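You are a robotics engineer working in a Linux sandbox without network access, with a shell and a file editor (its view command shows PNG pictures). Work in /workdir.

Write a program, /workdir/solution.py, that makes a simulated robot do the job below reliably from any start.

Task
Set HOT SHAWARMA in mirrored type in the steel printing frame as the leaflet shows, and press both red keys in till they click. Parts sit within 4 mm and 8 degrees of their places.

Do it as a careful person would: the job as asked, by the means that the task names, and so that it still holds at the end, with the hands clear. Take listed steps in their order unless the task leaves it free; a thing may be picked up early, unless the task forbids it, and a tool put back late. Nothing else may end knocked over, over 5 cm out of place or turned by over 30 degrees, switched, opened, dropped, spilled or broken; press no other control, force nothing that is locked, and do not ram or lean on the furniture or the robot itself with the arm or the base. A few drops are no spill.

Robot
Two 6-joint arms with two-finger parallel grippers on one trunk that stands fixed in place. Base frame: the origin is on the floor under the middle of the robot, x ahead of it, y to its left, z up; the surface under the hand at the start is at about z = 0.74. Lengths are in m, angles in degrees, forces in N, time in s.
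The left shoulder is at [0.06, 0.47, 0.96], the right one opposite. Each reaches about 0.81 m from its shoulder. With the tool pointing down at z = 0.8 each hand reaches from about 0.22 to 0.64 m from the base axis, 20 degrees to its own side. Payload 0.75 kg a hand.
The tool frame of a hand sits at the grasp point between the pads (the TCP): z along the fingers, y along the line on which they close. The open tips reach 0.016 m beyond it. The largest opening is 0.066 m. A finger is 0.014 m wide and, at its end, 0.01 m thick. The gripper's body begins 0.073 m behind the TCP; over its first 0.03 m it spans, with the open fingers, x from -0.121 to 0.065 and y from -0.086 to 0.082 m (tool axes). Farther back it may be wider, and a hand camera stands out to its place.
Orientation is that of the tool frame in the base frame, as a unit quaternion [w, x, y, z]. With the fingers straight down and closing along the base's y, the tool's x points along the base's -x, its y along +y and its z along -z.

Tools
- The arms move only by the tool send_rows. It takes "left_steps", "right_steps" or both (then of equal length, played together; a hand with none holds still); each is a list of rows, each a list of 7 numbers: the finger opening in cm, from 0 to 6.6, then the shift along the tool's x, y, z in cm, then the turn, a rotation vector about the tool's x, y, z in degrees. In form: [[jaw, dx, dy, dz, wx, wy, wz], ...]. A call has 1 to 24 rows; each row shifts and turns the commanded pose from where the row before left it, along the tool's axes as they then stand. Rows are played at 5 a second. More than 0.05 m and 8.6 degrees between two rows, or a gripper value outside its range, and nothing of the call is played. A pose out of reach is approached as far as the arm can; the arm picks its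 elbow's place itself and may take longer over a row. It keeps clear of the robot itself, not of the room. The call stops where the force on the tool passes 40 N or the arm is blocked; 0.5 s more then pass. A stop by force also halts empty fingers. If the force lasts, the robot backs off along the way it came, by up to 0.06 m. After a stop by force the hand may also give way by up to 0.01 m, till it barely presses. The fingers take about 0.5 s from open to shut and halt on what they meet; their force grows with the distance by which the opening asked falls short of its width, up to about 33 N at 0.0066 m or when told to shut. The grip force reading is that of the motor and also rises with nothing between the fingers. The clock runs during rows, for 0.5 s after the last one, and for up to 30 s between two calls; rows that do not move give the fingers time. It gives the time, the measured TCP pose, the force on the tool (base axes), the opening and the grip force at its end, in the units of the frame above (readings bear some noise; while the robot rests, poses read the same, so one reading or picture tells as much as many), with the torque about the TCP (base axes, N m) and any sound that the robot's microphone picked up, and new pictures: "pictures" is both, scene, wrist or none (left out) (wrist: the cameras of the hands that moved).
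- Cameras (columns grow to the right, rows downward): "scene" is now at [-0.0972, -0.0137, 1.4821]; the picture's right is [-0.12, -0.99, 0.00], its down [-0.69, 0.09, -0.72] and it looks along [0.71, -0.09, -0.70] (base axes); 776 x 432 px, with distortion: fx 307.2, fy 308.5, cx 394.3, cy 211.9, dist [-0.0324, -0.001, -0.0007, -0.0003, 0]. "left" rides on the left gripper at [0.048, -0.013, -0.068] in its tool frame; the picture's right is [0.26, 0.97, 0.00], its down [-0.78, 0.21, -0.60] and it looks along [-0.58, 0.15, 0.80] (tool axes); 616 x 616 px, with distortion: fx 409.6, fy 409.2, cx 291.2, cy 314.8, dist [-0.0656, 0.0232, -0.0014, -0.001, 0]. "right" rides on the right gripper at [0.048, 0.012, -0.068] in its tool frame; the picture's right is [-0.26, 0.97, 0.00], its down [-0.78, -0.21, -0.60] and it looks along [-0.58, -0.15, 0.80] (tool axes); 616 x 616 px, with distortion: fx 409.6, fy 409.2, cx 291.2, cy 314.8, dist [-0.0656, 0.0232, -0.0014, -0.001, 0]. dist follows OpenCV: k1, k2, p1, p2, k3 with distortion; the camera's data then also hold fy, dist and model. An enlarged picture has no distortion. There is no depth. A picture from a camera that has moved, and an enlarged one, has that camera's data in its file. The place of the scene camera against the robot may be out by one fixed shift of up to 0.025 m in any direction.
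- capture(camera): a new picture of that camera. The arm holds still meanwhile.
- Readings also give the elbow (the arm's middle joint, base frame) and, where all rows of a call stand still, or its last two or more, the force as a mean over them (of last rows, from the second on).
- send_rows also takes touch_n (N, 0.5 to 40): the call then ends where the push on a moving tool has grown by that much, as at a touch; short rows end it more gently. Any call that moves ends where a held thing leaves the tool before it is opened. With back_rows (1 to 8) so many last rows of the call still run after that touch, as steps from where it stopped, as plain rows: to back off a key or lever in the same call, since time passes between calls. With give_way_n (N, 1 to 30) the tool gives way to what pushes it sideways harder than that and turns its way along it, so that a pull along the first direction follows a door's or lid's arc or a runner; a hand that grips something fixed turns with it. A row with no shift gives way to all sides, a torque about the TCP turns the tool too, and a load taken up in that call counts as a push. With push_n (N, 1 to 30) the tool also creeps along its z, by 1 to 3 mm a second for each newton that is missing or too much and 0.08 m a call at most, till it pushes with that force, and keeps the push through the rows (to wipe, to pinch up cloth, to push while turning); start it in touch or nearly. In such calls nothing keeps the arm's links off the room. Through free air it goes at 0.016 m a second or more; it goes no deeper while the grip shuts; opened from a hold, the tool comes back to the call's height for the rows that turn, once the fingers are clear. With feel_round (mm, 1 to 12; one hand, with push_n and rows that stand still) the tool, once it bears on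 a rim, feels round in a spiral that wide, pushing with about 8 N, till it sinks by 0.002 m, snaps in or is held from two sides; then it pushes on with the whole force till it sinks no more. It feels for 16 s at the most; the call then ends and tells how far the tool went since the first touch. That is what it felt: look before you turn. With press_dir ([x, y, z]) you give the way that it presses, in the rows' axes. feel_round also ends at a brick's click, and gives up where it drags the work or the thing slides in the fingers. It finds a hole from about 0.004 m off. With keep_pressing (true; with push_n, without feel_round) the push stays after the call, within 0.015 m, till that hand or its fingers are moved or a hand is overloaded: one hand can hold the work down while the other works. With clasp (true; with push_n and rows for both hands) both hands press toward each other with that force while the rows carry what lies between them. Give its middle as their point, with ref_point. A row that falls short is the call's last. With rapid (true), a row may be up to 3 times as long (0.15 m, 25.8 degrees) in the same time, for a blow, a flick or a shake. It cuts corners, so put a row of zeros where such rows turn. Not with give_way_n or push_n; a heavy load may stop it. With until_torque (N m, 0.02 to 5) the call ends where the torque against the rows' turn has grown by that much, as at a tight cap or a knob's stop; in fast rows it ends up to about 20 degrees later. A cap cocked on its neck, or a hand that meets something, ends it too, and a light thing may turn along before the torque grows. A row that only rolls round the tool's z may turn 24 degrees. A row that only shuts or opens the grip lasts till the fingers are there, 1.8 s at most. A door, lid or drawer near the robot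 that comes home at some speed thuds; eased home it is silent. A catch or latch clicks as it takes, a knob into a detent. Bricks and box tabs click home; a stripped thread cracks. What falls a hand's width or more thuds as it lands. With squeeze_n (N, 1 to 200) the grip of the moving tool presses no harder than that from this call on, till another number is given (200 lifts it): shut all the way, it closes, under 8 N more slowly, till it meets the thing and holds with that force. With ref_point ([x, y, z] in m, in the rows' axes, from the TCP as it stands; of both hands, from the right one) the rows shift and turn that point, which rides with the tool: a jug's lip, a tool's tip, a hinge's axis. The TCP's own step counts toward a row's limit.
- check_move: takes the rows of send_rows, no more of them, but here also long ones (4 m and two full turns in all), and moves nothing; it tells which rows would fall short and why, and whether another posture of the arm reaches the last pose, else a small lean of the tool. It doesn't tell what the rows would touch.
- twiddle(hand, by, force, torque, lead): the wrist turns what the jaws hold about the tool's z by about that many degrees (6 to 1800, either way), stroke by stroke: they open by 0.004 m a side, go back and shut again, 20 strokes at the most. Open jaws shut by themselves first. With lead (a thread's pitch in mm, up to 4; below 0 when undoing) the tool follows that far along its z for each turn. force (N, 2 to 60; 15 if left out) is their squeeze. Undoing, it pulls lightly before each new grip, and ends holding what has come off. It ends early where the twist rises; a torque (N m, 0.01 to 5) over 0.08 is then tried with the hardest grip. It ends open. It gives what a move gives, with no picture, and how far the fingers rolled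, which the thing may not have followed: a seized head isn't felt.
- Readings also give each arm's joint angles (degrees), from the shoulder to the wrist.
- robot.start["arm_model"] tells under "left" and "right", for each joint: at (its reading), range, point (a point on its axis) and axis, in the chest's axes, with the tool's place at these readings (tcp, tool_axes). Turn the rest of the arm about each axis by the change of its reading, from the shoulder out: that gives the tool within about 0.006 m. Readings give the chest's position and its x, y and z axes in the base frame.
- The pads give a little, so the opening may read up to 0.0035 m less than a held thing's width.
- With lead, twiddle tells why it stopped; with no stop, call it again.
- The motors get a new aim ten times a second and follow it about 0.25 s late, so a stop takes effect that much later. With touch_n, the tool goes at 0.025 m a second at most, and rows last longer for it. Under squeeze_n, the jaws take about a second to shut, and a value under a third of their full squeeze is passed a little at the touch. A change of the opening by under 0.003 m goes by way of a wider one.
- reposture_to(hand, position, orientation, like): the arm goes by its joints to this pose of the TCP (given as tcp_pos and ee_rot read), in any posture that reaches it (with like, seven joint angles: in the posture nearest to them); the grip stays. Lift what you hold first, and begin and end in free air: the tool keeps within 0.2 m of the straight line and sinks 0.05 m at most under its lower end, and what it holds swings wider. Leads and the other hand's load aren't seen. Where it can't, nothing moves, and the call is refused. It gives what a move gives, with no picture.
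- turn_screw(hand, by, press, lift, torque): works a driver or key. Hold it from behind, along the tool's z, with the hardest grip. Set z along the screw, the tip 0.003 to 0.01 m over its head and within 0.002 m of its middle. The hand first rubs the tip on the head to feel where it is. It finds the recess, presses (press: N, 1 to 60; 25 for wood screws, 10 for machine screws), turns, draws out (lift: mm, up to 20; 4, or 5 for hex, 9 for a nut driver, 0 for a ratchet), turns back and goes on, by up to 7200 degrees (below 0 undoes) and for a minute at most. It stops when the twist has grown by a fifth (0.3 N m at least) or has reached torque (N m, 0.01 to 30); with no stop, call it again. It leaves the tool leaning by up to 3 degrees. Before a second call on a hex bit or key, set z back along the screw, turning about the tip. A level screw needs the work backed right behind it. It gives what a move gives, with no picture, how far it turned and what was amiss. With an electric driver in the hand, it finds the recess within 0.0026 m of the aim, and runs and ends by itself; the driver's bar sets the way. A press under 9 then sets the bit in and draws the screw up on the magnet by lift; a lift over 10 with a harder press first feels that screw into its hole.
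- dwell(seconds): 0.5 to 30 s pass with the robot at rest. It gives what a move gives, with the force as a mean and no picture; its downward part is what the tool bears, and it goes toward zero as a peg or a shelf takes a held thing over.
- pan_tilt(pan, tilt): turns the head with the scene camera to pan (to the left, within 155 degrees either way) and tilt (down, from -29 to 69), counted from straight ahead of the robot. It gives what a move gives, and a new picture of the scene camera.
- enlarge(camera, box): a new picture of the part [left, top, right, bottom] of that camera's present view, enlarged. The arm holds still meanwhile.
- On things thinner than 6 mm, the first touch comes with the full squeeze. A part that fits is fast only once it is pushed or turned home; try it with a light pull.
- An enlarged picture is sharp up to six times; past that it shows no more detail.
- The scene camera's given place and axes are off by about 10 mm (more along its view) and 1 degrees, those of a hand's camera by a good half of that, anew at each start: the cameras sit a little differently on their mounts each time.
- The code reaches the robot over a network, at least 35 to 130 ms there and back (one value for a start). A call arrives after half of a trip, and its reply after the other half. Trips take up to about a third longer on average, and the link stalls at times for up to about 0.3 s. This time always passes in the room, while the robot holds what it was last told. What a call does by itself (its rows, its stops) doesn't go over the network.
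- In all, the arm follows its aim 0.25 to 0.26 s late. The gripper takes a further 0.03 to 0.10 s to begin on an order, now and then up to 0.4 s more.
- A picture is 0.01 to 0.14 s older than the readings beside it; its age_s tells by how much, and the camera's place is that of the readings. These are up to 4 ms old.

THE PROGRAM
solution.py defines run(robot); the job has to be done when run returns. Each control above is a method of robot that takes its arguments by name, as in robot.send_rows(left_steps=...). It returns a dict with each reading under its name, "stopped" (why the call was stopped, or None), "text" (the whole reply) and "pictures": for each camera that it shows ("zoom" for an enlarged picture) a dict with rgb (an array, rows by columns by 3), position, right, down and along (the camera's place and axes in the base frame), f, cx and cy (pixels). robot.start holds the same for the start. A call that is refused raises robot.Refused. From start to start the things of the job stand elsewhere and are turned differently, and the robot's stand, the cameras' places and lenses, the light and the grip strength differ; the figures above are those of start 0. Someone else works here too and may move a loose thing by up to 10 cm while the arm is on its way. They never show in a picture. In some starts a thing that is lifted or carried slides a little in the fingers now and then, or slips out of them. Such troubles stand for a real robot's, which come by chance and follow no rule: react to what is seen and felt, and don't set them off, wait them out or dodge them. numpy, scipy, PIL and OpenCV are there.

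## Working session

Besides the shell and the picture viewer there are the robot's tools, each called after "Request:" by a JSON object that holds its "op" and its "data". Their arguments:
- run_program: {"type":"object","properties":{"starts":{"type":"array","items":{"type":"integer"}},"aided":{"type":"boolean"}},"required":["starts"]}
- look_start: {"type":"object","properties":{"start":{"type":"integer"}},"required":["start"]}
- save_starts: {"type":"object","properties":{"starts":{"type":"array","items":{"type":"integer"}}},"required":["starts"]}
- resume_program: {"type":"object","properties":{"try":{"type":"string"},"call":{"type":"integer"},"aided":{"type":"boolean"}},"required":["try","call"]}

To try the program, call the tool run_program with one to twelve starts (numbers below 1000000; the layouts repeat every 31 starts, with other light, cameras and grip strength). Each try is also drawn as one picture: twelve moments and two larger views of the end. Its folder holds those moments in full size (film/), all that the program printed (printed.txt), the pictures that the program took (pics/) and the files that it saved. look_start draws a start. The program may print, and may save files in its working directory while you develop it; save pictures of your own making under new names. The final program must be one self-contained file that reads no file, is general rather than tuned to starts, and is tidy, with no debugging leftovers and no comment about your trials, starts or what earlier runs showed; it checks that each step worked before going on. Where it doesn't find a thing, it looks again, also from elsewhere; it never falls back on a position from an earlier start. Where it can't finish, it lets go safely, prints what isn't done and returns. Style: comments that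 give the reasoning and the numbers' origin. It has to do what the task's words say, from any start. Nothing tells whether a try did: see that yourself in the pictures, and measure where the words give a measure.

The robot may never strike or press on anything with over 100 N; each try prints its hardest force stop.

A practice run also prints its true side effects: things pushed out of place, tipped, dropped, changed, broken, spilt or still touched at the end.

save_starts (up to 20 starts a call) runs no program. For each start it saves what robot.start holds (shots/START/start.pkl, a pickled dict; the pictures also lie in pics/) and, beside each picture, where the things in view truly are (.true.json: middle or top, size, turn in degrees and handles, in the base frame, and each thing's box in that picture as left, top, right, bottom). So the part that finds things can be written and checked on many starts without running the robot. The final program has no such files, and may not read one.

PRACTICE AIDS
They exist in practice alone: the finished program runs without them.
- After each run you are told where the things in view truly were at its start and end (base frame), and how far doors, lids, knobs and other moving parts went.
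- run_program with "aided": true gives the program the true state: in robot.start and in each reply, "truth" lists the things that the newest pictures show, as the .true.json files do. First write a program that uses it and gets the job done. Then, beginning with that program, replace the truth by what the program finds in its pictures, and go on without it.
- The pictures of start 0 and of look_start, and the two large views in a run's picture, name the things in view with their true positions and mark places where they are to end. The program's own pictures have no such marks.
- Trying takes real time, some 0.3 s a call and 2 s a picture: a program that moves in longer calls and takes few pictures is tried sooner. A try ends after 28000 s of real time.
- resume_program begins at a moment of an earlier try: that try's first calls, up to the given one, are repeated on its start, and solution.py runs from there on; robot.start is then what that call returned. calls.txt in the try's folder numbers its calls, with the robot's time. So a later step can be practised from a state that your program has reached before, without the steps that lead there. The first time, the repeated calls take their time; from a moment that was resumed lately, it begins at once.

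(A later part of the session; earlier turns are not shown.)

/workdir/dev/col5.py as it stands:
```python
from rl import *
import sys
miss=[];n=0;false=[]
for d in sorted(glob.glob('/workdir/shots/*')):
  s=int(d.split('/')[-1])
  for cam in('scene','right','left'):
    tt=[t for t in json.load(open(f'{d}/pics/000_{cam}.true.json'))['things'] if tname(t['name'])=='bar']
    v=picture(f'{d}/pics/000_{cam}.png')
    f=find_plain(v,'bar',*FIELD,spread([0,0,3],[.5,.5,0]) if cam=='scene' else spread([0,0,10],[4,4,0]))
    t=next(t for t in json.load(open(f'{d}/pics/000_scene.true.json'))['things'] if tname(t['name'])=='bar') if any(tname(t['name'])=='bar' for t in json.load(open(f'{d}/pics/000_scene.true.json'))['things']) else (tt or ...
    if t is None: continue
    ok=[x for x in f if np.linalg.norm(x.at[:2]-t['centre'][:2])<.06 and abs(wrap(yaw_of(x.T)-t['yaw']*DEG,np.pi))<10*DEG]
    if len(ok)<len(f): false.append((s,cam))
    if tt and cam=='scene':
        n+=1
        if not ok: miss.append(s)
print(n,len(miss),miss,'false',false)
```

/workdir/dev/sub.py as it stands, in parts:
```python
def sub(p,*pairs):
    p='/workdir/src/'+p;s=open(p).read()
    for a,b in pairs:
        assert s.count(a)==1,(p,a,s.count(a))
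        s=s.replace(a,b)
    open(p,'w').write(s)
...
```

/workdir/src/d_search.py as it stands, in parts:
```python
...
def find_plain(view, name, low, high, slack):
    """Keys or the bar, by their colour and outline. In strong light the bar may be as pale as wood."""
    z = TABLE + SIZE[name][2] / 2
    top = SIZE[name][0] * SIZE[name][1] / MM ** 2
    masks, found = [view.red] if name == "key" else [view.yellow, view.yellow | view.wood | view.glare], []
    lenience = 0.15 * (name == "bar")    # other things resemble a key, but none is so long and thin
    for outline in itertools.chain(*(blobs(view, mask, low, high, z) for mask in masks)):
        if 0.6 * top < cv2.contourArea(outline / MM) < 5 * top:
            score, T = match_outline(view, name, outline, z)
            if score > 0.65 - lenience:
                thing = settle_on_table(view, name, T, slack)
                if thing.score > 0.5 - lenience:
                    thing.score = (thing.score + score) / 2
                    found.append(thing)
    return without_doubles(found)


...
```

```bash
cd /workdir && cat src/i_job.py
```

```text
# ----------------------------------------------------------------------------
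# The job
# ----------------------------------------------------------------------------

def flat(T):
    return on_table(T[0, 3], T[1, 3], yaw_of(T))


def covering(view, things):
    """The pixels that the fingers and these things hide."""
    hidden = view.hidden.copy()
    for thing in things:
        seen = apply(inv(view.T) @ thing.T, corners(thing.name, 1 * MM))
        if seen[:, 2].min() > 0.01:
            view.cover(hidden, seen)
    return hidden


class Job:
    def __init__(self, robot):
        self.robot = robot
        self.arms = [Arm(robot, side) for side in ("right", "left")]
        self.head, self.calibrated, self.quorum = Head(robot), False, 6
        self.places, self.things, self.frame, self.space = leaflet(), [], None, Space()
        self.busy = None    # the arm that is out over the table
        self.held = None    # its grasp, while it holds a part
        self.checked = True    # nothing has happened to the forme since it was last seen to be right
        self.tried = []    # where picks have failed, and with which kind of grasp
        self.doubted = []    # things that may not be as the scene camera shows them
        self.spares = []    # the letters that are not needed, where they stood at first
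        self.slipped = False    # a part has fallen out of the fingers
        self.faults = []    # what was seen to be wrong in a line that is locked already

    # ---- knowing what is where

    def set_parts(self, frame=None):
        frame = self.frame.T if frame is None else frame
        return [Thing(place.name, frame @ place.part) for place in self.places if place.part is not None]

    def everything(self):
        return [self.frame, *self.things, *self.set_parts()] if self.frame else []

    def relief(self, without=None):
        return Relief(self.space, [thing for thing in self.everything() if thing is not without])

    def is_loose(self, thing):
        """Tells a part that stands on the table from one that has fallen, is in the frame or is drawn on a leaflet."""
        barred = self.space.tall | self.space.footprint(self.frame, -3 * MM)
        return (thing.T[2, 2] > np.cos(12 * DEG) and thing.at[2] < TABLE + 7 * MM
                and not barred[self.space.footprint(thing, 0)].any())

    def missing(self):
        """The parts that are still needed and are not known to stand on the table."""
        needed = collections.Counter(place.name for place in self.places if place.part is None)
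        return list(needed - collections.Counter(thing.name for thing in self.things))

    def astray(self):
        """The places of spare letters that a falling part has knocked away:
        by 3 cm or 20 degrees, of the 5 and 30 allowed."""
        def kept(home, thing):
            off = twist_of(inv(home.T) @ thing.T)
            turned = wrap(off[5], np.pi if home.name in SAME_BOTH_WAYS else 2 * np.pi)
            return thing.name == home.name and np.linalg.norm(thing.at - home.at) < 0.03 and abs(turned) < 20 * DEG
        return [home for home in self.spares if self.slipped and not any(kept(home, thing) for thing in self.things)]

    def nearest_arm(self, at):
        return min(self.arms, key=lambda arm: np.linalg.norm(at - arm.chain.shoulder))

    def survey(self):
        """Looks over the table with the scene camera: once whole, then enlarged in six overlapping parts."""
        self.clear()
        slack = spread([0, 0, 3], [0.5, 0.5, 0])
        views = [self.head.look(*FIELD)]
        self.space.note_leaflets(views[0])
        frames = (find_frame(view, *FIELD) for view in itertools.chain(views, self.sweep()))
        frame = next(filter(None, frames), None)
        if not frame:
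            raise Trouble("the frame is not to be seen")
        self.frame = frame
        self.clear()
        self.frame_pose(self.head.look(self.frame.at[:2] - 0.13, self.frame.at[:2] + 0.13))
        found = find_plain(views[0], "bar", *FIELD, slack)
        (x0, y0), (x1, y1) = FIELD
        for xs, ys in itertools.product(((x0, 0.46), (0.40, x1)), ((y0, -0.14), (-0.23, 0.23), (0.14, y1))):
            views.append(self.head.look(*zip(xs, ys)))
            found += find_type(views[-1], *FIELD, slack) + find_plain(views[-1], "key", *FIELD, slack)
        found = [Thing(thing.name, flat(thing.T), thing.score) for thing in without_doubles(found)]
        self.things = [thing for thing in found if self.is_loose(thing) and not any(
            thing.name == other.name and np.linalg.norm(thing.middle - other.middle) < 0.02 for other in self.doubted)]
        for view in views:
            self.space.carve(view, self.everything())
        log("survey", self.frame.at / MM, "".join(sorted(t.name[0] for t in self.things)))
        return views

    def peer(self, arm, at, twist=0, tilt=0, height=0.11):
        """A picture of a spot by a hand's camera, from as near as reach and leaflets allow. The hand
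        is turned outwards against the arm by `twist` degrees, and leans away from it by `tilt`."""
        shoulder, relief = arm.chain.shoulder, self.relief()
        bearing = np.arctan2(at[1] - shoulder[1], at[0] - shoulder[0])
        out, heading = np.array([np.cos(bearing), np.sin(bearing), 0]), bearing + twist * DEG * np.sign(shoulder[1])
        T = hand_pose((at[0] - 0.03 * np.cos(heading), at[1] - 0.03 * np.sin(heading), TABLE + height),
                      heading, np.cross(out, UP) * tilt * DEG)
        for _ in range(30):
            if arm.chain.margins(T)[0] < 7.5 * DEG or relief.leeway(apply(T, hand_points(WIDEST)[1])) < 0.035:
                T = shift(*-0.01 * out) @ T
        arm.opening = WIDEST
        self.travel(arm, T)
        return arm.look()

    def sweep(self):
        """Pictures by the hands' cameras that together cover the table from above."""
        spots = (0.3, 0.05), (0.45, 0.05), (0.58, 0.1), (0.48, 0.24), (0.32, 0.24), (0.36, 0.42), (0.56, 0.42)
        for arm, (x, y) in itertools.product(self.arms, spots):
            yield self.peer(arm, (x, y * np.sign(arm.chain.shoulder[1])), tilt=10, height=0.17)

    def seek(self, name):
        """A part that the survey does not show: its colour is looked for, first by the scene camera and
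        then from the hands, and a spot where it shows is looked at from all round."""
        clutter, known, relief, examined = Relief(self.space, []), self.everything(), self.relief(), []
        self.clear()
        for view in itertools.chain([self.head.look(*FIELD)], self.sweep()):
            for spot in Clue(name, view, Grid(*FIELD, 3 * MM), known, clutter).spots():
                if any(np.linalg.norm(spot - other) < 12 * MM for other in examined):
                    continue
                examined.append(spot)
                half = np.linalg.norm(SIZE[name]) / 2 + (60 if name == "bar" else 22) * MM
                grid = Grid(spot - half, spot + half, (2.5 if name == "bar" else 1.7) * MM)
                self.clear()
                views = [self.head.look(spot[:2] - half - 0.02, spot[:2] + half + 0.02)]
                views += [self.peer(self.nearest_arm(spot), spot, twist) for twist in (-110, 0, 110)]
                T = locate(name, spot, [Clue(name, view, grid, known, clutter) for view in views], relief)
                log("stray", views, T is not None and Thing(name, T), name, spot, known, self.space)
                if T is not None:
                    return Thing(name, way_up(name, T, views))
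            # What stands among clutter is known only by its face or outline.
            for thing in find_parts(view, spread([0, 0, 3], [0.5, 0.5, 0])) if view.owner is not self.head else ():
                if thing.name == name and self.is_loose(thing) and not any(overlap(thing, other) for other in known):
                    return thing
        raise Trouble(f"no {name} is to be seen")

    def calibrate(self):
        """Each hand looks at the blocks in postures as unlike each other as those of the work."""
        for self.busy in self.arms:
            self.clear()
        # The scene camera may show things 6 in 100 too large or small. Once corrected, it finds more of them.
        for _ in range(2):
            self.space = Space()
            views = self.survey()
            for view in views:
                view.sightings = sight(view, self.things, 4 * MM)
            adjust(views)
        blocks = np.array([thing.at for thing in self.things if thing.name in TYPE])
        if len(blocks) < 6:
            raise Trouble("too few blocks are to be seen")
        for arm in self.arms:
            side = np.sign(arm.chain.shoulder[1])
            near = blocks[np.argsort(np.linalg.norm(blocks - arm.chain.shoulder, axis=1))[:11]]
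            middle = near.mean(0)
            far, own, across = (near[np.argmax(near[:, :2] @ way)] for way in ((1, 0), (0, side), (0, -side)))
            for posture in ((middle, 0, 0), (middle, 70, 15), (far, -30, 25), (own, -110, 0), (own, 20, 0),
                            (middle, 130, 0), (across, 20, 30), (middle, -140, 5)):
                add_hand_view(views, self.peer(arm, *posture), self.things)
            # A sighting has six degrees of freedom, so a misfit of 15 is rare. Each new round asks for less.
            misfits = [[fit.misfit for thing, fit in view.sightings.items() if thing] for view in views[-8:]]
            log("agree", [round(np.median(each)) if each else -1 for each in misfits])
            if sum(np.median(each) < 15 for each in misfits if each) < self.quorum:
                self.quorum, arm.errors = self.quorum - 1, 0 * arm.errors
                raise Trouble(f"the pictures of the {arm.side} hand do not agree")
        # What was measured with the scene camera's errors still unknown is measured again.
        self.clear()
        self.space = Space()
        self.survey()
        for view in views:
            self.space.carve(view, self.everything())
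        self.spares = [Thing(t.name, t.T) for t in self.things if all(place.name != t.name for place in self.places)]
        self.calibrated = True

    # ---- moving about

    def travel(self, arm, goal):
        if self.busy is not arm:
            self.clear()
        self.busy = arm
        arm.go(*route(arm, goal, self.relief(), [self.held.load()] if self.held else []))

    def clear(self):
        """Takes the working hand up and out to its own side, where it hides nothing."""
        arm = self.busy
        if arm:
            arm.go(shift(z=max(0, TABLE + 0.14 - arm.tool[2, 3])) @ arm.tool)
            arm.opening = 0 if self.held else WIDEST
            self.travel(arm, hand_pose((0.3, 0.52 * np.sign(arm.chain.shoulder[1]), 1.02), 0))
            self.busy = None

    def settle(self, arm, goal, within):
        """Repeats a move in free air till the fingertips are near enough."""
        for _ in range(3):
            if np.linalg.norm(arm.miss(goal)) > within:
                arm.go(goal)

    # ---- handling

    def pick(self, thing, grasp):
        arm = grasp.arm
        arm.opening = grasp.opening
        self.tried.append((thing.middle, grasp.kind))
        self.travel(arm, shift(z=0.025) @ thing.T @ grasp.tool @ shift(z=-0.015))
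        view = arm.look()
        loose = self.is_loose(thing)
        doubt = spread([3, 3, 0], [0, 0, 3]) if loose else spread(1.5, 3)
        T, fit = fit_near(view, model(thing.name), around(thing.T, 4 * MM) if loose else [thing.T], doubt)
        log("pick", view, thing.name, T, fit, thing.T)
        if loose and (not fit.good(0.55) or thing.name == "bar" and not all(bar_ends(view, T))
                      or thing.name == "key" and way_up("key", T, [view])[2, 2] < 0):
            self.doubted.append(thing)
            raise Trouble(f"the {thing.name} does not stand as it seemed to")
        # Wedged among others, a stray part shows few edges, but it has just been looked at from all round.
        goal = (T if fit.good(0.4) else thing.T) @ grasp.tool
        arm.go(shift(z=0.02) @ goal, pace=0.015)
        self.settle(arm, shift(z=0.02) @ goal, 2.5 * MM)
        arm.go(goal, pace=0.008)
        log("down", arm.miss(goal) / MM) if arm.miss(goal)[2] > 3 * MM else 0
        if arm.miss(goal)[2] < 7 * MM:    # any higher, and a finger has landed on something
            self.settle(arm, goal, 1.5 * MM)
        if np.linalg.norm(arm.miss(goal)[:2]) > 3 * MM or not -4.5 * MM < arm.miss(goal)[2] < 3 * MM:
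            log("miss", arm.miss(goal) / MM, arm.force, arm.q / DEG)
            raise Trouble(f"the fingers do not get down beside the {thing.name}")
        arm.grip(0)
        log("grip", (arm.width - grasp.width) / MM) if grasp.roll or abs(arm.width - grasp.width + 1 * MM) > 1 * MM else 0
        # The pads give by about 1 mm; a rolled hand holds the part by two opposite edges.
        if not -3.5 * MM < arm.width - grasp.width < 1.5 * MM + 15 * MM * abs(grasp.roll):
            self.doubted.append(thing)
            raise Trouble(f"the fingers did not close squarely on the {thing.name}")
        self.things.remove(thing)
        self.tried.pop()
        self.held, grasp.tool = grasp, grasp.squared
        arm.go(shift(z=0.035) @ arm.tool, pace=0.015)

    def look_holding(self):
        """A picture, and how the part sits in the fingers: the pads fix it sideways, but it may slide or swing."""
        grasp, arm = self.held, self.held.arm
        view, carry = arm.look(), adjoint(grasp.tool)
        doubt = carry @ spread([2.5, 0.5, 2.5], [1 + abs(grasp.roll) / DEG / 2, 3, 1]) @ carry.T
        fits = []
        rolls = (0, grasp.roll / 2, -grasp.roll / 2) if grasp.roll else (0,)
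        for slid, swung, rolled in itertools.product((0, 2, -2, 4, -4, 6, -6, 9), (0, 5, -5), rolls):
            # Slides along the line of sight hardly show, so the guesses lie across it.
            moved = shift(0.85 * slid * MM, 0, 0.5 * slid * MM) @ shift(*TIP) @ spin(rolled, swung * DEG) @ shift(*-TIP)
            fits.append(fit_part(view, grasp.name, inv(arm.mount()) @ moved @ inv(grasp.tool), doubt, 8))
            if fits[-1].good(0.8):
                break
        fit = max(fits, key=lambda fit: fit.share)
        log("held", view, grasp.name, view.T @ fit.T, fit, view.T @ inv(arm.mount()) @ inv(grasp.tool))
        if fit.good():
            grasp.tool = inv(arm.mount() @ fit.T)
        view.hidden = covering(view, [Thing(grasp.name, view.T @ inv(grasp.tool @ arm.mount()))])
        return view

    def release(self):
        arm = self.held.arm
        arm.go(arm.tool)
        arm.grip(self.held.width + 7 * MM)
        self.held = None
        arm.go(shift(z=0.03) @ arm.tool, pace=0.01)

    def set_down(self, T):
        grasp, arm = self.held, self.held.arm
        self.travel(arm, shift(z=0.035) @ T @ grasp.tool)
        self.look_holding()
        arm.go(shift(z=8 * MM) @ T @ grasp.tool, pace=0.015)
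        arm.go(shift(z=-1 * MM) @ T @ grasp.tool, pace=0.004, touching=True)
< truncated lines 274-316 >
...n holds the soft arm back: where it falls short it gets one more push.
            for _ in range(2):
                arm.go(entry.tool(frame, *aim), pace=0.003, touching=True)
                at = entry.where(frame)
                log("+", at)
                short = np.r_[feels & (at[:2] < -1.2), at[2] > max(step[2] + 2, 8)]
                if not short.any():
                    break
                aim[:3] += short * (3, 3, -3)
            origin[:2] += feels * at[:2]
            if at[2] > max(step[2] + 3, 9):
                break
        log("steps", entry.overhang() / MM)
        # With one end on the rim, the bar's middle is still 6 mm up.
        seated = at[2] <= (4.5 if entry.place.name == "bar" else 9)
        if not seated:
            # Off the walls first, or it would drag its neighbour up.
            eased = shift(z=1 * MM) @ entry.tool(frame, *(at - (1, 1, 0)), *step[3:])
            arm.go(eased, shift(z=0.02) @ arm.tool, pace=0.005)
        return seated

    def insert(self, entry):
        place, arm, clicks = entry.place, self.held.arm, self.held.arm.clicks
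        for _ in range(5):
            frame = self.hover(arm, shift(z=13 * MM) @ entry.tool(np.eye(4), *entry.steps()[0]))
            if entry.last_height() > 8 or entry.overhang() > 0.5 * MM:
                raise Trouble(f"the {place.name} has slid too far in the fingers")
            if self.work_in(entry, frame):
                break
        else:
            raise Trouble(f"the {place.name} does not go into its place")
        along = entry.end * entry.where(frame)[0] * MM
        self.release()
        place.part = shift(along) @ shift(*place.T[:3, 3]) @ entry.facing
        if place.name == "key":
            place.locked = arm.clicks > clicks
        else:
            view = arm.look()
            seen = self.frame_pose(view)
            # A block that does not close up tells of one before it that has fallen over.
            self.checked = self.sits(place, view, frame if seen is None else seen) and abs(place.gap()) < 3 * MM
        # The whole forme is looked over before each key goes in, and before they are pressed.
        self.checked &= all(place.part is None for place in self.places[-3:])

    def sits(self, place, view, frame):
        """Whether the picture shows the part down in its place; notes where along the line it is."""
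        starts = [frame @ shift(x * MM) @ place.part for x in (0, -2, 2, -5)]
        T, fit = fit_near(view, model(place.name, face=True), starts, spread([2, 0.5, 1.5], 1.5))
        off = twist_of(inv(place.part) @ inv(frame) @ T)
        log("placed", view, model(place.name, True), T, fit, frame @ shift(*place.T[:3, 3]) @ pose(place.part[:3, :3]))
        if place.name == "bar":
            if set(bar_ends(view, T)) != {True}:
                return False
        elif fit.good(0.5):
            place.part = place.part @ shift(off[0])
        return fit.good(0.5) and abs(off[2]) < 2.5 * MM

    def press(self, place):
        """Presses a key with the closed fingertips, which keep 4.5 mm off the type, as that is 3 mm higher."""
        relief, options = self.relief(), []
        for arm, quarter, tilt in itertools.product(self.arms, range(4), range(0, 21, 5)):
            half, height = (PAD_HALF, PAD_THICK)[quarter % 2], SIZE["key"][2] + PAD_HALF * np.sin(tilt * DEG) / 2
            top = place.T @ shift(2.5 * MM - half, 0, height)
            hand = top @ spin(z=quarter * np.pi / 2) @ hand_pose((0, 0, 0), 0, (0, -tilt * DEG, 0)) @ shift(*-TIP)
            cost = (tilt / 10) ** 2 + 0.3 * (arm is not self.busy) + 0.5 * (quarter % 2)
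            cost += strain(arm, self.frame.T @ hand) + crowding(relief, self.frame.T @ hand)
            options.append((cost + 3 * place.failed.count((arm, quarter)), arm, quarter, hand))
        _, arm, quarter, hand = min(options, key=lambda o: o[0])
        place.failed.append((arm, quarter))
        arm.opening = 25 * MM
        T, clicks = self.hover(arm, shift(z=0.04) @ hand) @ hand, arm.clicks
        arm.opening = 0
        arm.go(shift(z=7 * MM) @ T, pace=0.008)
        self.settle(arm, shift(z=7 * MM) @ T, 1.2 * MM)
        # The arm yields by about 1 mm for each newton, and a key clicks at 3 to 10 N.
        for depth in (-1, 2, 5, 9, 14):
            arm.go(shift(z=-depth * MM) @ T, pace=0.003, touching=True)
            log("press", arm.side, quarter, depth, arm.miss(T) / MM, arm.force, arm.clicks)
            if arm.clicks > clicks or arm.force[2] > 20:
                break
        high = arm.miss(T)[2]
        arm.go(shift(z=0.03) @ T, pace=0.01)
        place.locked = arm.clicks > clicks
        self.checked = not all(key.locked for key in self.places[-2:])    # the finished forme gets a last look
        if not place.locked:
            if high > 5 * MM:    # it has not gone down into its slot, and has to be set again
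                place.part = None
            raise Trouble("a key does not click")

    def stroke(self, thing, arm, ends):
        """Draws the closed fingertips over a part, aimed 3 to 5 mm below its top, which makes as many newtons."""
        arm.opening = 25 * MM
        self.travel(arm, shift(z=0.035) @ thing.T @ ends[0])
        view = arm.look()
        T, fit = fit_near(view, model(thing.name), [thing.T], spread(1.5, 3))
        log("stroke", view, thing.name, T, fit, thing.T)
        first, last = (T if fit.good(0.4) else thing.T) @ ends
        arm.opening, self.tried = 0, []
        arm.go(shift(z=7 * MM) @ first, pace=0.008)
        self.settle(arm, shift(z=7 * MM) @ first, 1.2 * MM)
        arm.go(shift(z=-3 * MM) @ first, shift(z=-5 * MM) @ last, pace=0.003, touching=True)
        log("stroked", arm.miss(last) / MM)
        arm.go(shift(z=0.03) @ arm.tool, pace=0.01)
        self.recover()

    def nudge(self, thing):
        """Drags a part that no grasp can take a little way."""
        ways = yaw_of(self.frame.T) + np.arange(0, 360, 45) * DEG
        cost, arm, ends = best_stroke(self.arms, thing, ways, self.relief(thing))
        log("nudge", thing.name, cost)
        if cost == np.inf:
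            raise Trouble(f"no hand can get at the {thing.name}")
        self.stroke(thing, arm, ends)

    # ---- deciding

    def fetch(self, name):
        """Finds a missing part, and takes it one step towards standing upright on the table."""
        thing = self.seek(name)
        self.things.append(thing)
        if self.is_loose(thing):
            thing.T = flat(thing.T)
            return
        relief = self.relief(thing)
        # No grasp can roll the bar off its side, but it tips over under a finger like a domino.
        if name == "bar" and abs(thing.T[2, 1]) > np.cos(12 * DEG) and thing.middle[2] < TABLE + 11 * MM:
            ways = yaw_of(thing.T) + np.array([-90, 90]) * DEG
            cost, arm, ends = best_stroke(self.arms, thing, ways, relief, tipping=True)
            log("topple", cost)
            if cost < 12:
                return self.stroke(thing, arm, ends)
        grasps = Grasp.righting(self.arms, thing)
        firsts = picks(grasps, thing, relief, self.tried)
        cost, grasp, T = best_rest(firsts, dict.fromkeys(firsts, 0), MIDDLE, relief)
        log("fetch", name, cost, grasp and (grasp.kind, grasp.tilt / DEG, T[:3, 3] / MM, T[:3, 2]))
        if not grasp or cost - grasp.cost > 40:
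            return self.nudge(thing)
        # If there is no room here for the grasps that would right it, it is taken to where there is.
        better = {other: other.cost for other in grasps if other.lie[2, 2] > grasp.lie[2, 2] + 0.5}
        for other in better:
            other.lie = grasp.lie
        roomy = best_rest({grasp: 0}, better, MIDDLE, relief)[2]
        log("roomy", len(better), roomy is not None and (roomy[:3, 3] / MM, roomy[:3, 2]))
        self.pick(thing, grasp)
        self.set_down(T if roomy is None else roomy)
        self.recover()

    def advance(self, name, goals):
        """One move of a part: straight to its goal, or to a spot where it can be gripped better.
        For each grasp, `goals` holds a cost and either an entry into the frame or a pose on the table."""
        # If more are seen than the job has, the worst matches are other things that look alike.
        count = sum(place.name == name and place.part is None for place in self.places) or 1
        things, options = sorted((t for t in self.things if t.name == name), key=lambda t: -t.score)[:count], []
        for thing in things:
            options += [(cost + goals[g][0] + 0.3 * (g.arm is not self.busy), thing, g, goals[g][1])
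                        for g, cost in picks(goals, thing, self.relief(thing), self.tried).items()]
        for thing in things if min([o[0] for o in options], default=np.inf) > 9 else ():
            relief = self.relief(thing)
            firsts = picks(Grasp.any_way(self.arms, name), thing, relief, self.tried)
            cost, grasp, T = best_rest(firsts, {g: more + g.cost for g, (more, _) in goals.items()}, thing.at, relief)
            options.append((cost + 8, thing, grasp, T))
        cost, thing, grasp, goal = min(options, key=lambda o: o[0])
        if cost > 60:
            return self.nudge(thing)
        log("plan", name, cost, str(grasp.kind[:2]), float(grasp.kind[2]), grasp.kind[3], grasp.tilt / DEG, grasp.roll / DEG, goal.cost if isinstance(goal, Entry) else goal[:2, 3] / MM)
        self.pick(thing, grasp)
        if isinstance(goal, Entry):
            self.insert(goal)
        else:
            self.set_down(goal)

    def fill(self, place):
        relief = self.relief()
        grasps = Grasp.for_frame(self.arms, place.name)
        self.advance(place.name, {grasp: best_entry(grasp, place, self.frame.T, relief) for grasp in grasps})

    def put_back(self, home):
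        """A spare letter goes back to where it stood, or, for easier reach, 2 cm nearer the middle."""
        thing = next((thing for thing in self.things if thing.name == home.name), None)
        if not thing:
            return self.fetch(home.name)
        relief, inwards = self.relief(thing), (MIDDLE - home.at) / np.linalg.norm(MIDDLE - home.at)
        spots = [T for T in (home.T, shift(*0.02 * inwards) @ home.T)
                 if relief.headroom(apply(T, corners(home.name)) + MM * UP, 5 * MM).min() > 0]
        if not spots:
            raise Trouble(f"the spare {home.name} has no room where it stood")
        goals = {g: min(((strain(g.arm, T @ g.squared) + crowding(relief, T @ g.squared, g.opening), T) for T in spots),
                        key=lambda o: o[0]) for g in Grasp.any_way(self.arms, home.name) if not g.roll}
        self.advance(home.name, goals)
        self.recover()

    def let_go(self):
        """Frees the working hand, wherever it was stopped; a part that is still held is set down."""
        arm = self.busy
        if self.held and arm.width < self.held.width - 4 * MM:
            self.held, self.slipped = None, True
        if self.held:
            relief = Relief(self.space, self.everything() + self.doubted)    # not where it has failed before
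            T = best_rest({self.held: 0}, {self.held: 0}, self.frame.at, relief)[2]
            if T is None:
                raise Trouble(f"there is no room to set the {self.held.name} down")
            self.doubted.append(Thing(self.held.name, T))
            self.set_down(T)
        elif arm and arm.tool[2, 3] < TABLE + 0.07:
            arm.grip(min(max(arm.width + 7 * MM, arm.opening), WIDEST))
            arm.go(shift(z=0.03) @ arm.tool)
            log("after trouble", arm.look())

    def recover(self):
        self.checked = False
        self.let_go()
        self.survey()

    def amiss(self):
        """Looks the forme over with the scene camera, and from a hand at each part that seems wrong there."""
        def wrong(places, view):
            frame = self.frame_pose(view)
            return [place for place in places if not self.sits(place, view, self.frame.T if frame is None else frame)]

        self.clear()
        filled = [place for place in self.places if place.part is not None and place.name != "key"]
        for place in wrong(filled[1:] or filled, self.head.look(self.frame.at[:2] - 0.11, self.frame.at[:2] + 0.11)):
            at = (self.frame.T @ place.T)[:3, 3]
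            yield from wrong([place], self.peer(self.nearest_arm(at), at, height=0.09))

    def inspect(self):
        """A line with a fault in it is taken out from its end, a part at a time; a locked one is left alone."""
        self.faults = []
        for place in self.amiss():
            if not any(other.locked for other in place.line):
                last = [place, *(other for other in place.line if other.part is not None)][-1]
                log("vacate", place.name, last.name)
                last.part = None
                return self.fetch(last.name)
            self.faults.append(f"seating the {place.name}")
        self.checked = True

    def undone(self):
        return ([f"setting the {place.name}" for place in self.places if place.part is None]
                + ["pressing a key" for key in self.places[-2:] if not key.locked]
                + [f"putting the spare {home.name} back" for home in self.astray()])

    def next_step(self):
        empty = [place for place in self.places if place.part is None]
        loose = [key for key in self.places[-2:] if not key.locked]
        if not self.calibrated:
            self.calibrate()
        elif self.missing():
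            self.fetch(self.missing()[0])
        elif not self.checked:
            self.inspect()
        elif empty:
            self.fill(empty[0])
        elif loose:
            self.press(loose[0])
        else:
            self.put_back(self.astray()[0])

    def attempt(self, step):
        """Whether a step worked out. A picture that is too poor to compute with is a trouble like any other."""
        try:
            step()
            return True
        except (Trouble, self.robot.Refused, ValueError, cv2.error) as trouble:
            print("Trouble:", trouble)
            log("TROUBLE", self.busy and self.busy.tool[:3, 3] / MM)
            return False

    def work(self):
        """Goes on till the job is done, or 40 steps in a row have brought it no further."""
        least, idle, well = len(self.undone()), 0, True
        while (self.undone() or not self.checked) and idle < 40:
            well = self.attempt(self.next_step if well else self.recover)
            left = len(self.undone())
            least, idle = min(least, left), 0 if left < least else idle + 1

    def finish(self):
        """Empty hands, out of the way."""
        for _ in range(3):
            if self.attempt(self.let_go) and self.attempt(self.clear):
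                break


def run(robot):
    job = Job(robot)
    job.work()
    job.finish()
    left = job.undone() + job.faults
    print("Not done: " + ", ".join(left) if left else "The forme is set and both keys have clicked.")
```

View /tmp/a.png

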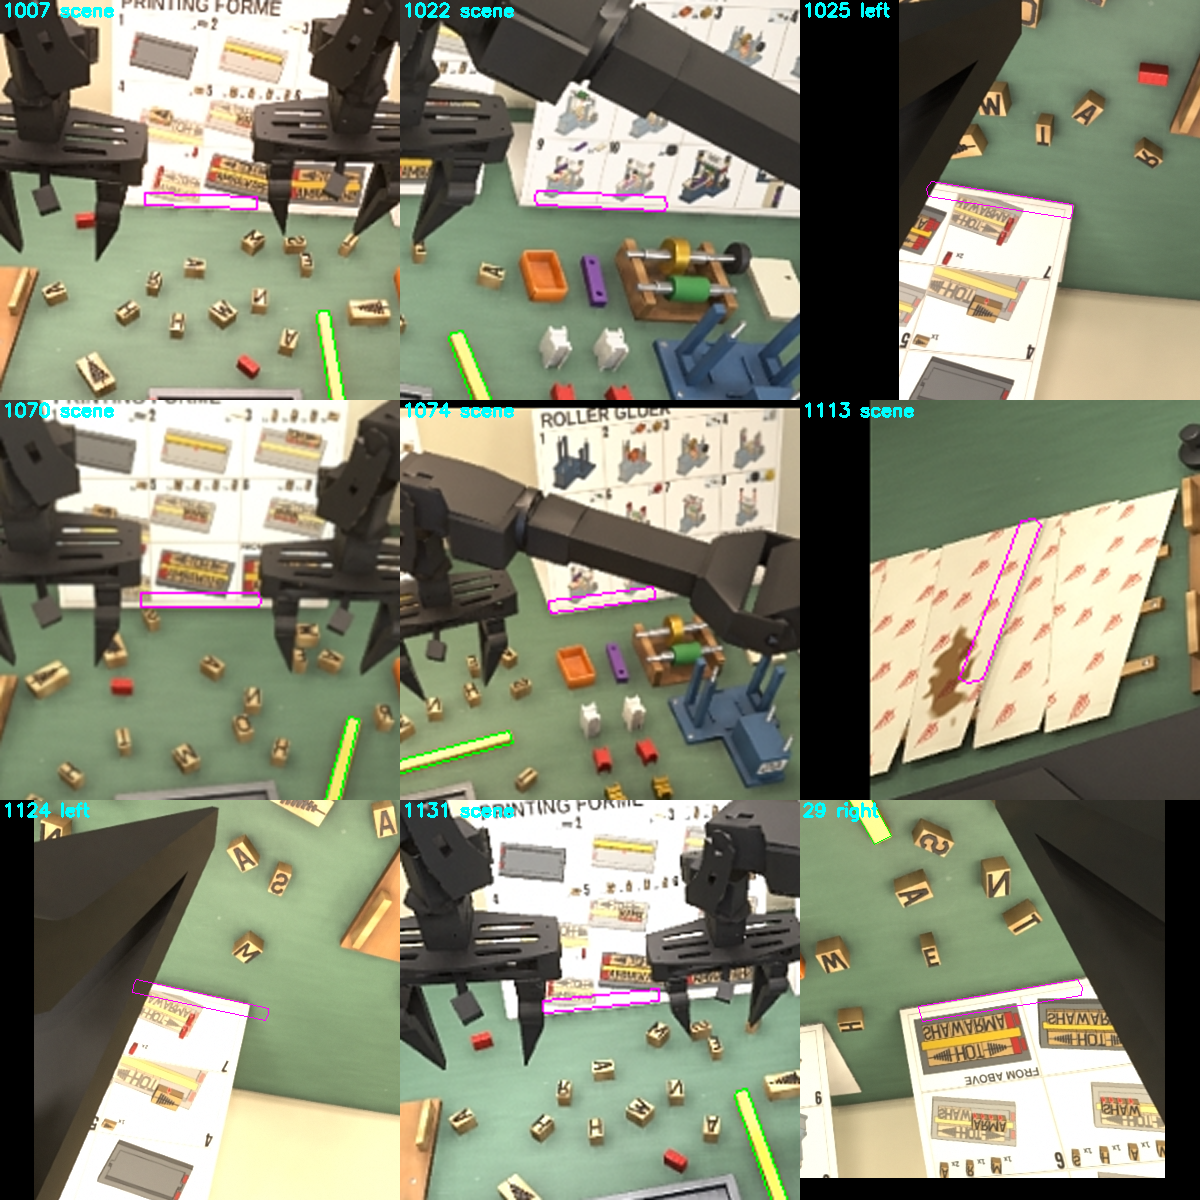

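```bash
cd /workdir && sed -n 272,320p src/i_job.py; cat src/g_space.py src/g_stray.py
```

```text
        arm.go(shift(z=8 * MM) @ T @ grasp.tool, pace=0.015)
        arm.go(shift(z=-1 * MM) @ T @ grasp.tool, pace=0.004, touching=True)
        high = arm.miss(T @ grasp.tool)[2]
        if high > 10 * MM:
            raise Trouble(f"the {grasp.name} does not get down to the table")
        self.things.append(Thing(grasp.name, flat(arm.tool @ inv(grasp.tool))))
        self.release()
        if high > 4 * MM:
            raise Trouble(f"the {grasp.name} did not come down flat")

    def frame_pose(self, view):
        """The frame as this picture shows it, or None if it shows too little of it."""
        parts = [(place.name, place.part) for place in self.places if place.part is not None]
        edges = functools.partial(forme_edges, parts)
        T = fit_near(view, edges, around(self.frame.T, 4 * MM), spread([2.5, 2.5, 0], [0, 0, 1]), 0.55)[0]
        T, fit = fit_near(view, edges, [T], spread([1, 1, 0], [0, 0, 0.3]))
        log("frame", view, edges, T, fit, self.frame.T)
        if fit.good(0.4):
            self.frame.T = flat(T)
            return T

    def hover(self, arm, hand):
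        """Brings the tool to a pose in the frame's axes, and gives the frame as seen from there,
        or, where the load hides it, from a little higher and nearer its middle."""
        for away in (0, 0.5):
            self.travel(arm, self.frame.T @ shift(-away * hand[0, 3], -away * hand[1, 3], away * 0.03) @ hand)
            frame = self.frame_pose(self.look_holding() if self.held else arm.look())
            if frame is not None:
                if away:
                    self.travel(arm, frame @ hand)
                return frame
        raise Trouble("the frame is not where it was")

    def work_in(self, entry, frame):
        """Goes through the steps of an entry, and tells whether the part is in its slot."""
        arm, origin = entry.grasp.arm, np.zeros(5)
        free, *steps = entry.steps()
        # Lined up first: landing on the edge of the block before, the part would pull that over.
        self.settle(arm, shift(z=13 * MM) @ entry.tool(frame, *free), 2.5 * MM)
        arm.go(entry.tool(frame, *free), pace=0.008)
        self.settle(arm, entry.tool(frame, *free), 1.8 * MM)
        log("+", entry.where(frame))
        for step in steps:
            feels, aim = np.array(step[:2]) == 3, origin + step
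            # Friction holds the soft arm back: where it falls short it gets one more push.
            for _ in range(2):
                arm.go(entry.tool(frame, *aim), pace=0.003, touching=True)
                at = entry.where(frame)
                log("+", at)


# ----------------------------------------------------------------------------
# Free space
# ----------------------------------------------------------------------------

STAND_X, STAND_TOP = 0.17, 0.838    # front edge of the plate that carries the arms, and how low a hand may go over it
LEVELS = TABLE + np.arange(3, 48, 6) * MM    # the middles of the map's layers


@functools.cache
def hand_points(opening):
    """Points on the fingers, and on the rest of the hand: the fingers' rail, the bracket
    behind it, the camera in front of it and the wrist (tool's axes)."""
    sections = [(back * MM, PAD_HALF, PAD_THICK) for back in (0, 7, 14)]
    sections += list(np.array([(24, 12, 12), (40, 19, 18), (60, 25, 32)]) * MM)    # a finger grows towards its root
    fingers = [TIP + (x, side * (opening / 2 + y), -back) for back, half, thick in sections
               for side in (-1, 1) for x in np.linspace(-half, half, 4) for y in np.linspace(0, thick, 3)]
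    body = [*itertools.product(np.linspace(-0.038, 0.038, 6), np.linspace(-0.086, 0.086, 13), (-0.073, -0.11)),
            *itertools.product(np.linspace(-0.121, -0.05, 6), np.linspace(-0.034, 0.034, 6), (-0.073, -0.13)),
            *itertools.product((0.052, 0.07), np.linspace(-0.03, 0.03, 5), (-0.055,)),
            *box_corners((-0.06, -0.06, -0.24), (0.06, 0.06, -0.16))]
    return np.array(fingers), np.array(body)


class Space:
    """How high things stand on the table. Clutter of unknown shape is taken to fill all room,
    up to 48 mm, through which no camera has yet seen bare table."""

    def __init__(self):
        self.grid = Grid(FIELD[0] - 0.15, FIELD[1] + 0.15, 2.5 * MM)
        self.solid = np.ones((len(LEVELS), len(self.grid.ys), len(self.grid.xs)), bool)
        self.tall = np.zeros(self.solid.shape[1:], bool)

    def beneath(self, points):
        hull = cv2.convexHull(np.int32(np.round(self.grid.cells(points) * 16)))
        return cv2.fillConvexPoly(np.zeros(self.tall.shape, np.uint8), hull, 1, shift=4) > 0

    def footprint(self, thing, margin):
        return self.beneath(apply(thing.T, corners(thing.name, margin)))

    def carve(self, view, things):
        """Clears the room in front of bare table, and in front of and round the known parts."""
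        depth = np.where(cv2.erode(np.uint8(view.table), np.ones((3, 3))), np.inf, 0)
        for thing in things:
            seen = apply(inv(view.T) @ thing.T, corners(thing.name, 1.5 * MM))
            if seen[:, 2].min() > 0.02:
                covered = view.cover(np.zeros_like(view.hidden), seen, 2) > 0
                far = seen[:, 2].mean() + (0.1 if thing.name in ("frame", "bar") else 0.005)
                depth[covered] = np.maximum(depth[covered], far)
            self.solid[:, self.footprint(thing, 4 * MM)] = False
        depth[view.hidden > 0] = 0
        for solid, z in zip(self.solid, LEVELS):
            seen = apply(inv(view.T), self.grid.points(z)[solid])
            pixels = view.project(seen)
            free = view.inside(pixels) & (seen[:, 2] > 0.02)
            free[free] = seen[free, 2] < depth[np.int32(pixels[free, 1] + 0.5), np.int32(pixels[free, 0] + 0.5)]
            solid[solid.copy()] = ~free

    def note_leaflets(self, view):
        """A leaflet stands up at the back: a white sheet that hides the table to its far edge."""
        paper = np.uint8(view.plan(view.white, self.grid, TABLE) > 0.5) * (self.grid.xs > 0.52)
        paper = cv2.morphologyEx(paper, cv2.MORPH_CLOSE, np.ones((7, 7)))
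        paper = cv2.morphologyEx(paper, cv2.MORPH_OPEN, np.ones((25, 3)))
        patches = cv2.connectedComponents(paper)[1]
        paper = np.isin(patches, patches[:, self.grid.xs > 0.82]) & (paper > 0)
        self.tall |= np.maximum.accumulate(paper, axis=1)


class Relief:
    """The table's height map with these things on it."""

    def __init__(self, space, things):
        self.grid, self.grown = space.grid, {}
        top = np.float32(np.cumprod(space.solid, 0).sum(0) * 6 * MM)
        self.top = cv2.morphologyEx(top, cv2.MORPH_OPEN, np.ones((3, 3))) + np.float32(TABLE)
        x, y = np.meshgrid(self.grid.xs, self.grid.ys)
        self.top[x < STAND_X] = STAND_TOP
        self.top[np.hypot(x - 0.06, np.abs(y) - 0.47) < 0.12] = 0.92    # the arms' own feet
        for thing in things:
            for low, high, _ in boxes(thing.name):
                points = apply(thing.T, box_corners(low, high))
                where = space.beneath(points)
                self.top[where] = np.maximum(self.top[where], points[:, 2].max())
        outside, inside = (cv2.distanceTransform(np.uint8(m), cv2.DIST_L2, 3) for m in (~space.tall, space.tall))
        self.leaflets = (np.minimum(outside, 100) - inside) * self.grid.cell

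    def read(self, image, points):
        cells = np.int32(np.clip(self.grid.cells(points) + 0.5, 0, np.array(image.shape[::-1]) - 1))
        return image[cells[..., 1], cells[..., 0]]

    def headroom(self, points, margin):
        """The height of each point over anything within `margin` to its sides."""
        size = 2 * round(margin / self.grid.cell) + 1
        if size not in self.grown:
            self.grown[size] = cv2.dilate(self.top, cv2.getStructuringElement(cv2.MORPH_ELLIPSE, (size, size)))
        return points[..., 2] - self.read(self.grown[size], points)

    def leeway(self, points):
        """The least distance of the points from a leaflet. It leans back by 25 to 30 degrees; 22 are counted on."""
        return self.read(self.leaflets, points - (points[..., 2:] - TABLE) * (0.4, 0, 0)).min(-1)


# ----------------------------------------------------------------------------
# Parts that have fallen. They may lie any way up or lean on something, so each is
# found as the pose that best explains the colours that the known things do not.
# ----------------------------------------------------------------------------

STANCES = [spin(x=k * np.pi / 2) for k in range(4)] + [spin(y=k * np.pi / 2) for k in (-1, 1)]


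@functools.cache
def ink(name):
    """The letter in cells of 0.5 mm, with its middle at cell (60, 60)."""
    layers = [(np.array(outline) * MM, float(k == 0)) for k, outline in enumerate(TYPE[name][1:])]
    return stencil(layers, 0, 0.5 * MM, 29.9 * MM) > 0.5


def cast(name, box, poses, eye, rays):
    """For one of a part's boxes in each of these poses: how far along each ray it is met, and the colour there."""
    low, high, colour = box
    axes = np.float32(poses[:, :3, :3].transpose(2, 0, 1))
    start = (axes * np.float32(eye - poses[:, :3, 3])).sum(-1, keepdims=True)
    along = axes @ rays.T + np.float32(1e-9)
    a, b = ((np.float32(corner)[:, None, None] - start) / along for corner in (low, high))
    entries = np.minimum(a, b)
    depth = entries.max(0)
    depth[depth >= np.maximum(a, b).min(0)] = np.inf
    colours = np.full(depth.shape, colour, np.int8)
    if name in TYPE:
        face = np.nonzero((entries[2] == depth) & (along[2] < 0))
        x, y = (np.int32((start[k, face[0], 0] + along[k][face] * depth[face]) / (0.5 * MM) + 60.5) for k in (0, 1))
        colours[face] = np.where(ink(name)[y, x], GREY, WOOD)
    return depth, colours


class Clue:
    """What a picture tells of a missing part: where its colour shows on a patch of the table without
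    a reason, and, along the rays to that patch, the colours that it shows and those that it should."""

    def __init__(self, name, view, grid, things, clutter):
        points = grid.points(TABLE + 15 * MM).reshape(-1, 3)
        eye, rays, pixels = view.T[:3, 3], np.float32(points - view.T[:3, 3]), view.pixels(points)
        columns, rows = np.int32(np.clip(pixels + 0.5, 0, view.size - 1)).T
        seen = np.select([view.wood, view.red, view.yellow, view.table], [WOOD, RED, YELLOW, BARE], GREY)[rows, columns]
        valid = view.inside(pixels) & (view.hidden[rows, columns] == 0)
        valid &= -rays[:, 2] > 0.4 * np.linalg.norm(rays, axis=1)    # seen flatly, known things seem out of place
        for z in LEVELS:
            valid &= clutter.headroom(eye + rays * (z - eye[2]) / rays[:, 2:], 2.5 * MM) > 0
        depth, known = (TABLE - eye[2]) / rays[:, 2], np.full(len(rays), BARE)
        for thing in things:
            for box in boxes(thing.name):
                (near,), (colour,) = cast(thing.name, box, thing.T[None], eye, rays)
                known, depth = np.where(near < depth, colour, known), np.minimum(near, depth)
        # Wood, yellow and steel look alike in glare, though steel takes on no colour; red keeps its hue.
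        own = boxes(name)[0][2]
        glare = view.glare[rows, columns] & (name != "key") & ((seen != own) | (known != GREY))
        seen[glare], known[glare & (known != BARE)] = own, own
        self.odd = np.float32(valid & (seen == own) & (known != own)).reshape(len(grid.ys), -1)
        # To save time, one ray in seven stands for them all where there is no odd colour near.
        near, (i, j) = cv2.GaussianBlur(self.odd, (0, 0), 5 * MM / grid.cell) > 0.04, np.indices(self.odd.shape)
        weights = np.float32(np.where(near, 1, 7 * ((i + 3 * j) % 7 == 0))).ravel() * valid
        self.name, self.grid, self.eye = name, grid, eye
        self.rays, self.seen, self.known, self.depth, self.weights = (
            values[weights > 0] for values in (rays, seen, known, depth, weights))

    def spots(self):
        """The three likeliest places at the most."""
        blur, least = (0.03, 0.08) if self.name == "bar" else (0.007, 0.2)
        odd = cv2.GaussianBlur(self.odd, (0, 0), blur / self.grid.cell)
        peaks = np.argwhere((odd > least) & (odd == cv2.dilate(odd, np.ones((15, 15)))))
        peaks = sorted(peaks, key=lambda peak: -odd[tuple(peak)])
        return [np.array([self.grid.xs[j], self.grid.ys[i], TABLE]) for i, j in peaks[:3]]

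    def tally(self, poses):
        """For each pose: the rays that would meet the part, those that show it, and those explained already."""
        depth, colours = cast(self.name, boxes(self.name)[0], poses, self.eye, self.rays)
        met = depth < self.depth
        return np.float32([met, met & (colours == self.seen), met & (self.known == self.seen)]) @ self.weights


def locate(name, spot, clues, relief):
    """The pose of a part near a spot: guesses of every stance climb in random steps, and the worst drop out."""
    random, centre = np.random.default_rng(0), shift(z=SIZE[name][2] / 2)
    core = box_corners(*corners(name, -2 * MM)[[0, -1]], 3) * (1, 1, 0.9) + 2 * MM * UP

    def tally(middles):
        return sum(clue.tally(middles @ inv(centre)) for clue in clues)

    def merit(middles):
        _, explained, known = tally(middles)
        room = relief.headroom((middles @ inv(centre) @ np.c_[core, np.ones(len(core))].T)[:, :3].transpose(0, 2, 1), 0)
        # A part neither sinks into things nor floats over them.
        return explained - known - 10 * (np.maximum(-room, 0).mean(1) + np.maximum(room.min(1) - 4 * MM, 0) / 3) / MM

    guesses = [shift(*spot) @ spin(z=yaw) @ stance for stance in STANCES for yaw in np.arange(0, 360, 30) * DEG]
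    guesses = np.array([shift(z=-relief.headroom(apply(T @ inv(centre), core), 0).min()) @ T for T in guesses])
    merits = merit(guesses)
    stride = np.repeat([MM, DEG], 3) * ([6, 1.5, 1.5, 4, 1.5, 1.5] if name == "bar" else [1, 1, 1, 2.5, 2.5, 2.5])
    for keep, size in ((72, 6), (72, 4), (36, 3), (24, 2), (12, 1.5), (6, 1), (3, 0.5)):
        best = np.argsort(-merits)[:keep]
        guesses, merits = guesses[best], merits[best]
        for _ in range(1000 // keep):
            steps = size * stride * random.normal(size=(keep, 6)) * (random.random((keep, 6)) < 0.5)
            tries = guesses @ np.array([from_twist(step) for step in steps])
            new = merit(tries)
            guesses[new > merits], merits = tries[new > merits], np.maximum(new, merits)
    middle = guesses[merits.argmax()]
    shown, explained, known = tally(middle[None])[:, 0]
    log("locate", name, middle[:3, 3] / MM, middle[:3, 2] * 10, shown, explained, known)
    if explained > 0.7 * shown and explained - known > 0.2 * shown > 50:
        return middle @ inv(centre)


def ribbing(view, T):
    """How clearly the top of a key shows three ribs, 8 mm apart, against the grain between them:
    over 4 if it has them, under 2 if it is plain, and None if it is out of sight."""
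    top = fit_near(view, model("key"), [T], spread(1.5, 3))[0] @ shift(z=SIZE["key"][2])
    pixels = view.pixels(apply(top, Grid((-4 * MM, -12 * MM), (4 * MM, 11.9 * MM), 0.25 * MM).points(0)))
    eye, (columns, rows) = apply(inv(top), view.T[:3, 3]), np.float32(pixels).transpose(2, 0, 1)
    if (eye[2] > 0.2 * np.linalg.norm(eye) and view.inside(pixels).all()
            and not view.hidden[np.int32(rows), np.int32(columns)].any()):
        profile = np.log(cv2.remap(np.float32(view.rgb).sum(-1), columns, rows, cv2.INTER_LINEAR).mean(1) + 12)
        thirds = (gaussian_filter1d(profile, 1) - gaussian_filter1d(profile, 4)).reshape(3, -1)
        return thirds[:, 8:24].mean(0).std() / (np.c_[thirds[1:, :5], thirds[:-1, -5:]].std() + 1e-4)


def way_up(name, T, views):
    """Colours do not tell how a key or the bar is rolled: of the one the ribs do, of the other the edges."""
    centre = shift(z=SIZE[name][2] / 2)
    if name == "key":
        return max((T, T @ centre @ spin(x=np.pi) @ inv(centre)),
                   key=lambda T: max(filter(None, (ribbing(view, T) for view in views)), default=3))
    if name == "bar":
        rolls = np.array([0, 90, 45, -45]) * DEG - np.arctan2(T[2, 1], T[2, 2])
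        return max((T @ centre @ spin(x=roll) @ inv(centre) for roll in rolls),
                   key=lambda T: sum(fit_near(view, model(name), [T], spread(1.5, 1))[1].share for view in views))
    return T
```

```bash
cd /workdir && export PYTHONPATH=dev:$PYTHONPATH && cat dev/lib.py dev/rl.py dev/sub.py && python3 - <<'E'
from sub import sub
sub('d_search.py',("view.yellow | view.wood | view.glare]","view.yellow | view.wood]"))
E
time python3 dev/col5.py
```

```text
import glob,pickle,json,sys
exec(''.join(open(f).read() for f in sorted(glob.glob('/workdir/src/*.py'))),globals())
np.set_printoptions(suppress=True,linewidth=200,precision=3)
from mont import mont
def tname(n):
    if n.startswith('letter'): return n.split()[1].upper()
    return {'steel printing frame':'frame','yellow spacing bar':'bar','spit picture block':'spit','red locking key':'key'}.get(n)
def tpose(t): return shift(t['centre'][0],t['centre'][1],TABLE)@spin(z=t['yaw']*DEG)
def truth(s):
    return [(tname(t['name']),tpose(t)) for t in json.load(open(f'/workdir/shots/{s%31}/pics/000_scene.true.json'))['things']]
def draw(im,view,name,T,col=(0,0,255),r=0):
    E=part_edges(name,inv(T)[:3,3]);Q=apply(T,E[:,:3]);u=view.project(Q[Q[:,2]>.015])
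    for x in u[view.inside(u)]: cv2.circle(im,(int(round(x[0])),int(round(x[1]))),r,col,-1)
    return im
from lib import *
class Dummy: pass
def load011(s):
    V,TH,A,model=pickle.load(open(f'/workdir/runs/011_start{s}/log.pkl','rb'))
    things=[Thing(n,T) for n,T in TH]
    arms={}
    for side,(e,seat) in zip(('right','left'),A):
        a=Arm.__new__(Arm);a.side=side;a.chain=Chain(model[side],shift(0,0,.96));a.errors=e.copy();a.seat=seat;arms[side]=a
    h=Head.__new__(Head);h.errors=np.zeros(6);arms['head']=h
    views=[]
    for o,rgb,T,given,f,c,dist,hid,q,S in V:
        v=View(dict(rgb=rgb,f=f[0],fy=f[1],cx=c[0],cy=c[1],dist=dist,right=given[:3,0],down=given[:3,1],along=given[:3,2],position=given[:3,3]))
        v.T=T;v.hidden=hid;v.q=q;v.owner=arms[o];v.sightings={}
        for k,(free,w,m,sh) in S.items():
            F=Dummy();F.free=F.T=free;F.weight=w;F.misfit=m;F.share=sh;v.sightings[None if k is None else things[k]]=F
        views.append(v)
    return views,things,arms
U=np.r_[[MM]*3,[DEG]*3]
import base64,os
from PIL import Image
exec(open('/workdir/dev/dbg.py').read().replace('precision=1','precision=2'));print=builtins.print
def state(path): return restore(None,base64.b64encode(open(path,'rb').read()))
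def picture(path,job=None):
    d=json.load(open(path.replace('.png','.json')));d['rgb']=np.array(Image.open(path).convert('RGB'))
    v=View(d)
    if job:
        side=path.split('_')[-1][:-4]
        if side in('right','left'):
            a=job.arms[side=='left'];v.owner=a;T=v.given@inv(a.seat);v.q=a.chain.inverse(T);v.T=a.camera(v)
        else: v.owner=job.head;v.T=job.head.camera(v)
    return v
def dots(im,view,name,seen,k=1,col=(0,255,255)):
    E=part_edges(name,inv(seen)[:3,3]);Q=apply(seen,E[:,:3]);u=view.project(Q[Q[:,2]>.015])
    for x in u[view.inside(u)]: cv2.circle(im,(int(round((x[0]+.5)*k-.5)),int(round((x[1]+.5)*k-.5))),1,col,-1)
    return im
def fits(run):
    out=[];f=open(f'/workdir/runs/{run}/fits.pkl','rb')
    while 1:
        try: out.append(pickle.load(f))
        except EOFError: return out
def logged(run):
    """Yields (tag,name,T,T0,share,view) for the logged fits of a run, with the original pictures."""
    J=[(f,json.load(open(f))) for f in sorted(glob.glob(f'/workdir/runs/{run}/pics/*.json')) if 'true' not in f]
    cache={}
    for tag,name,T,T0,share,vT,given,hid,n in fits(run):
        yield tag,name,T,T0,share,n,(lambda vT=vT,given=given,hid=hid,n=n:_view(run,J,vT,given,hid,n))
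def _view(run,J,vT,given,hid,n):
    c=[f for f,d in J if np.abs(np.array(d['position'])-given[:3,3]).max()<1e-6 and np.abs(np.array(d['along'])-given[:3,2]).max()<1e-3]
    if len(c)>1:
        ref=cv2.imread(f'/workdir/runs/{run}/v{n:03d}.jpg').astype(int)
        c=[min(c,key=lambda f:(lambda im:np.abs(im-ref).mean() if im.shape==ref.shape else 999)(cv2.imread(f[:-4]+'png')))]
    v=picture(c[0][:-4]+'png');v.T=vT;v.hidden=np.unpackbits(hid)[:v.hidden.size].reshape(v.hidden.shape);v.file=c[0]
    return v
def sub(p,*pairs):
    p='/workdir/src/'+p;s=open(p).read()
    for a,b in pairs:
        assert s.count(a)==1,(p,a,s.count(a))
        s=s.replace(a,b)
    open(p,'w').write(s)
def cut(p,a,b,new):
    p='/workdir/src/'+p;s=open(p).read();i=s.index(a);j=s.index(b,i) if b else len(s)
    open(p,'w').write(s[:i]+new+s[j:])
156 1 [1030] false []
real	1m39.217s
user	1m26.797s
sys	0m15.119s
```

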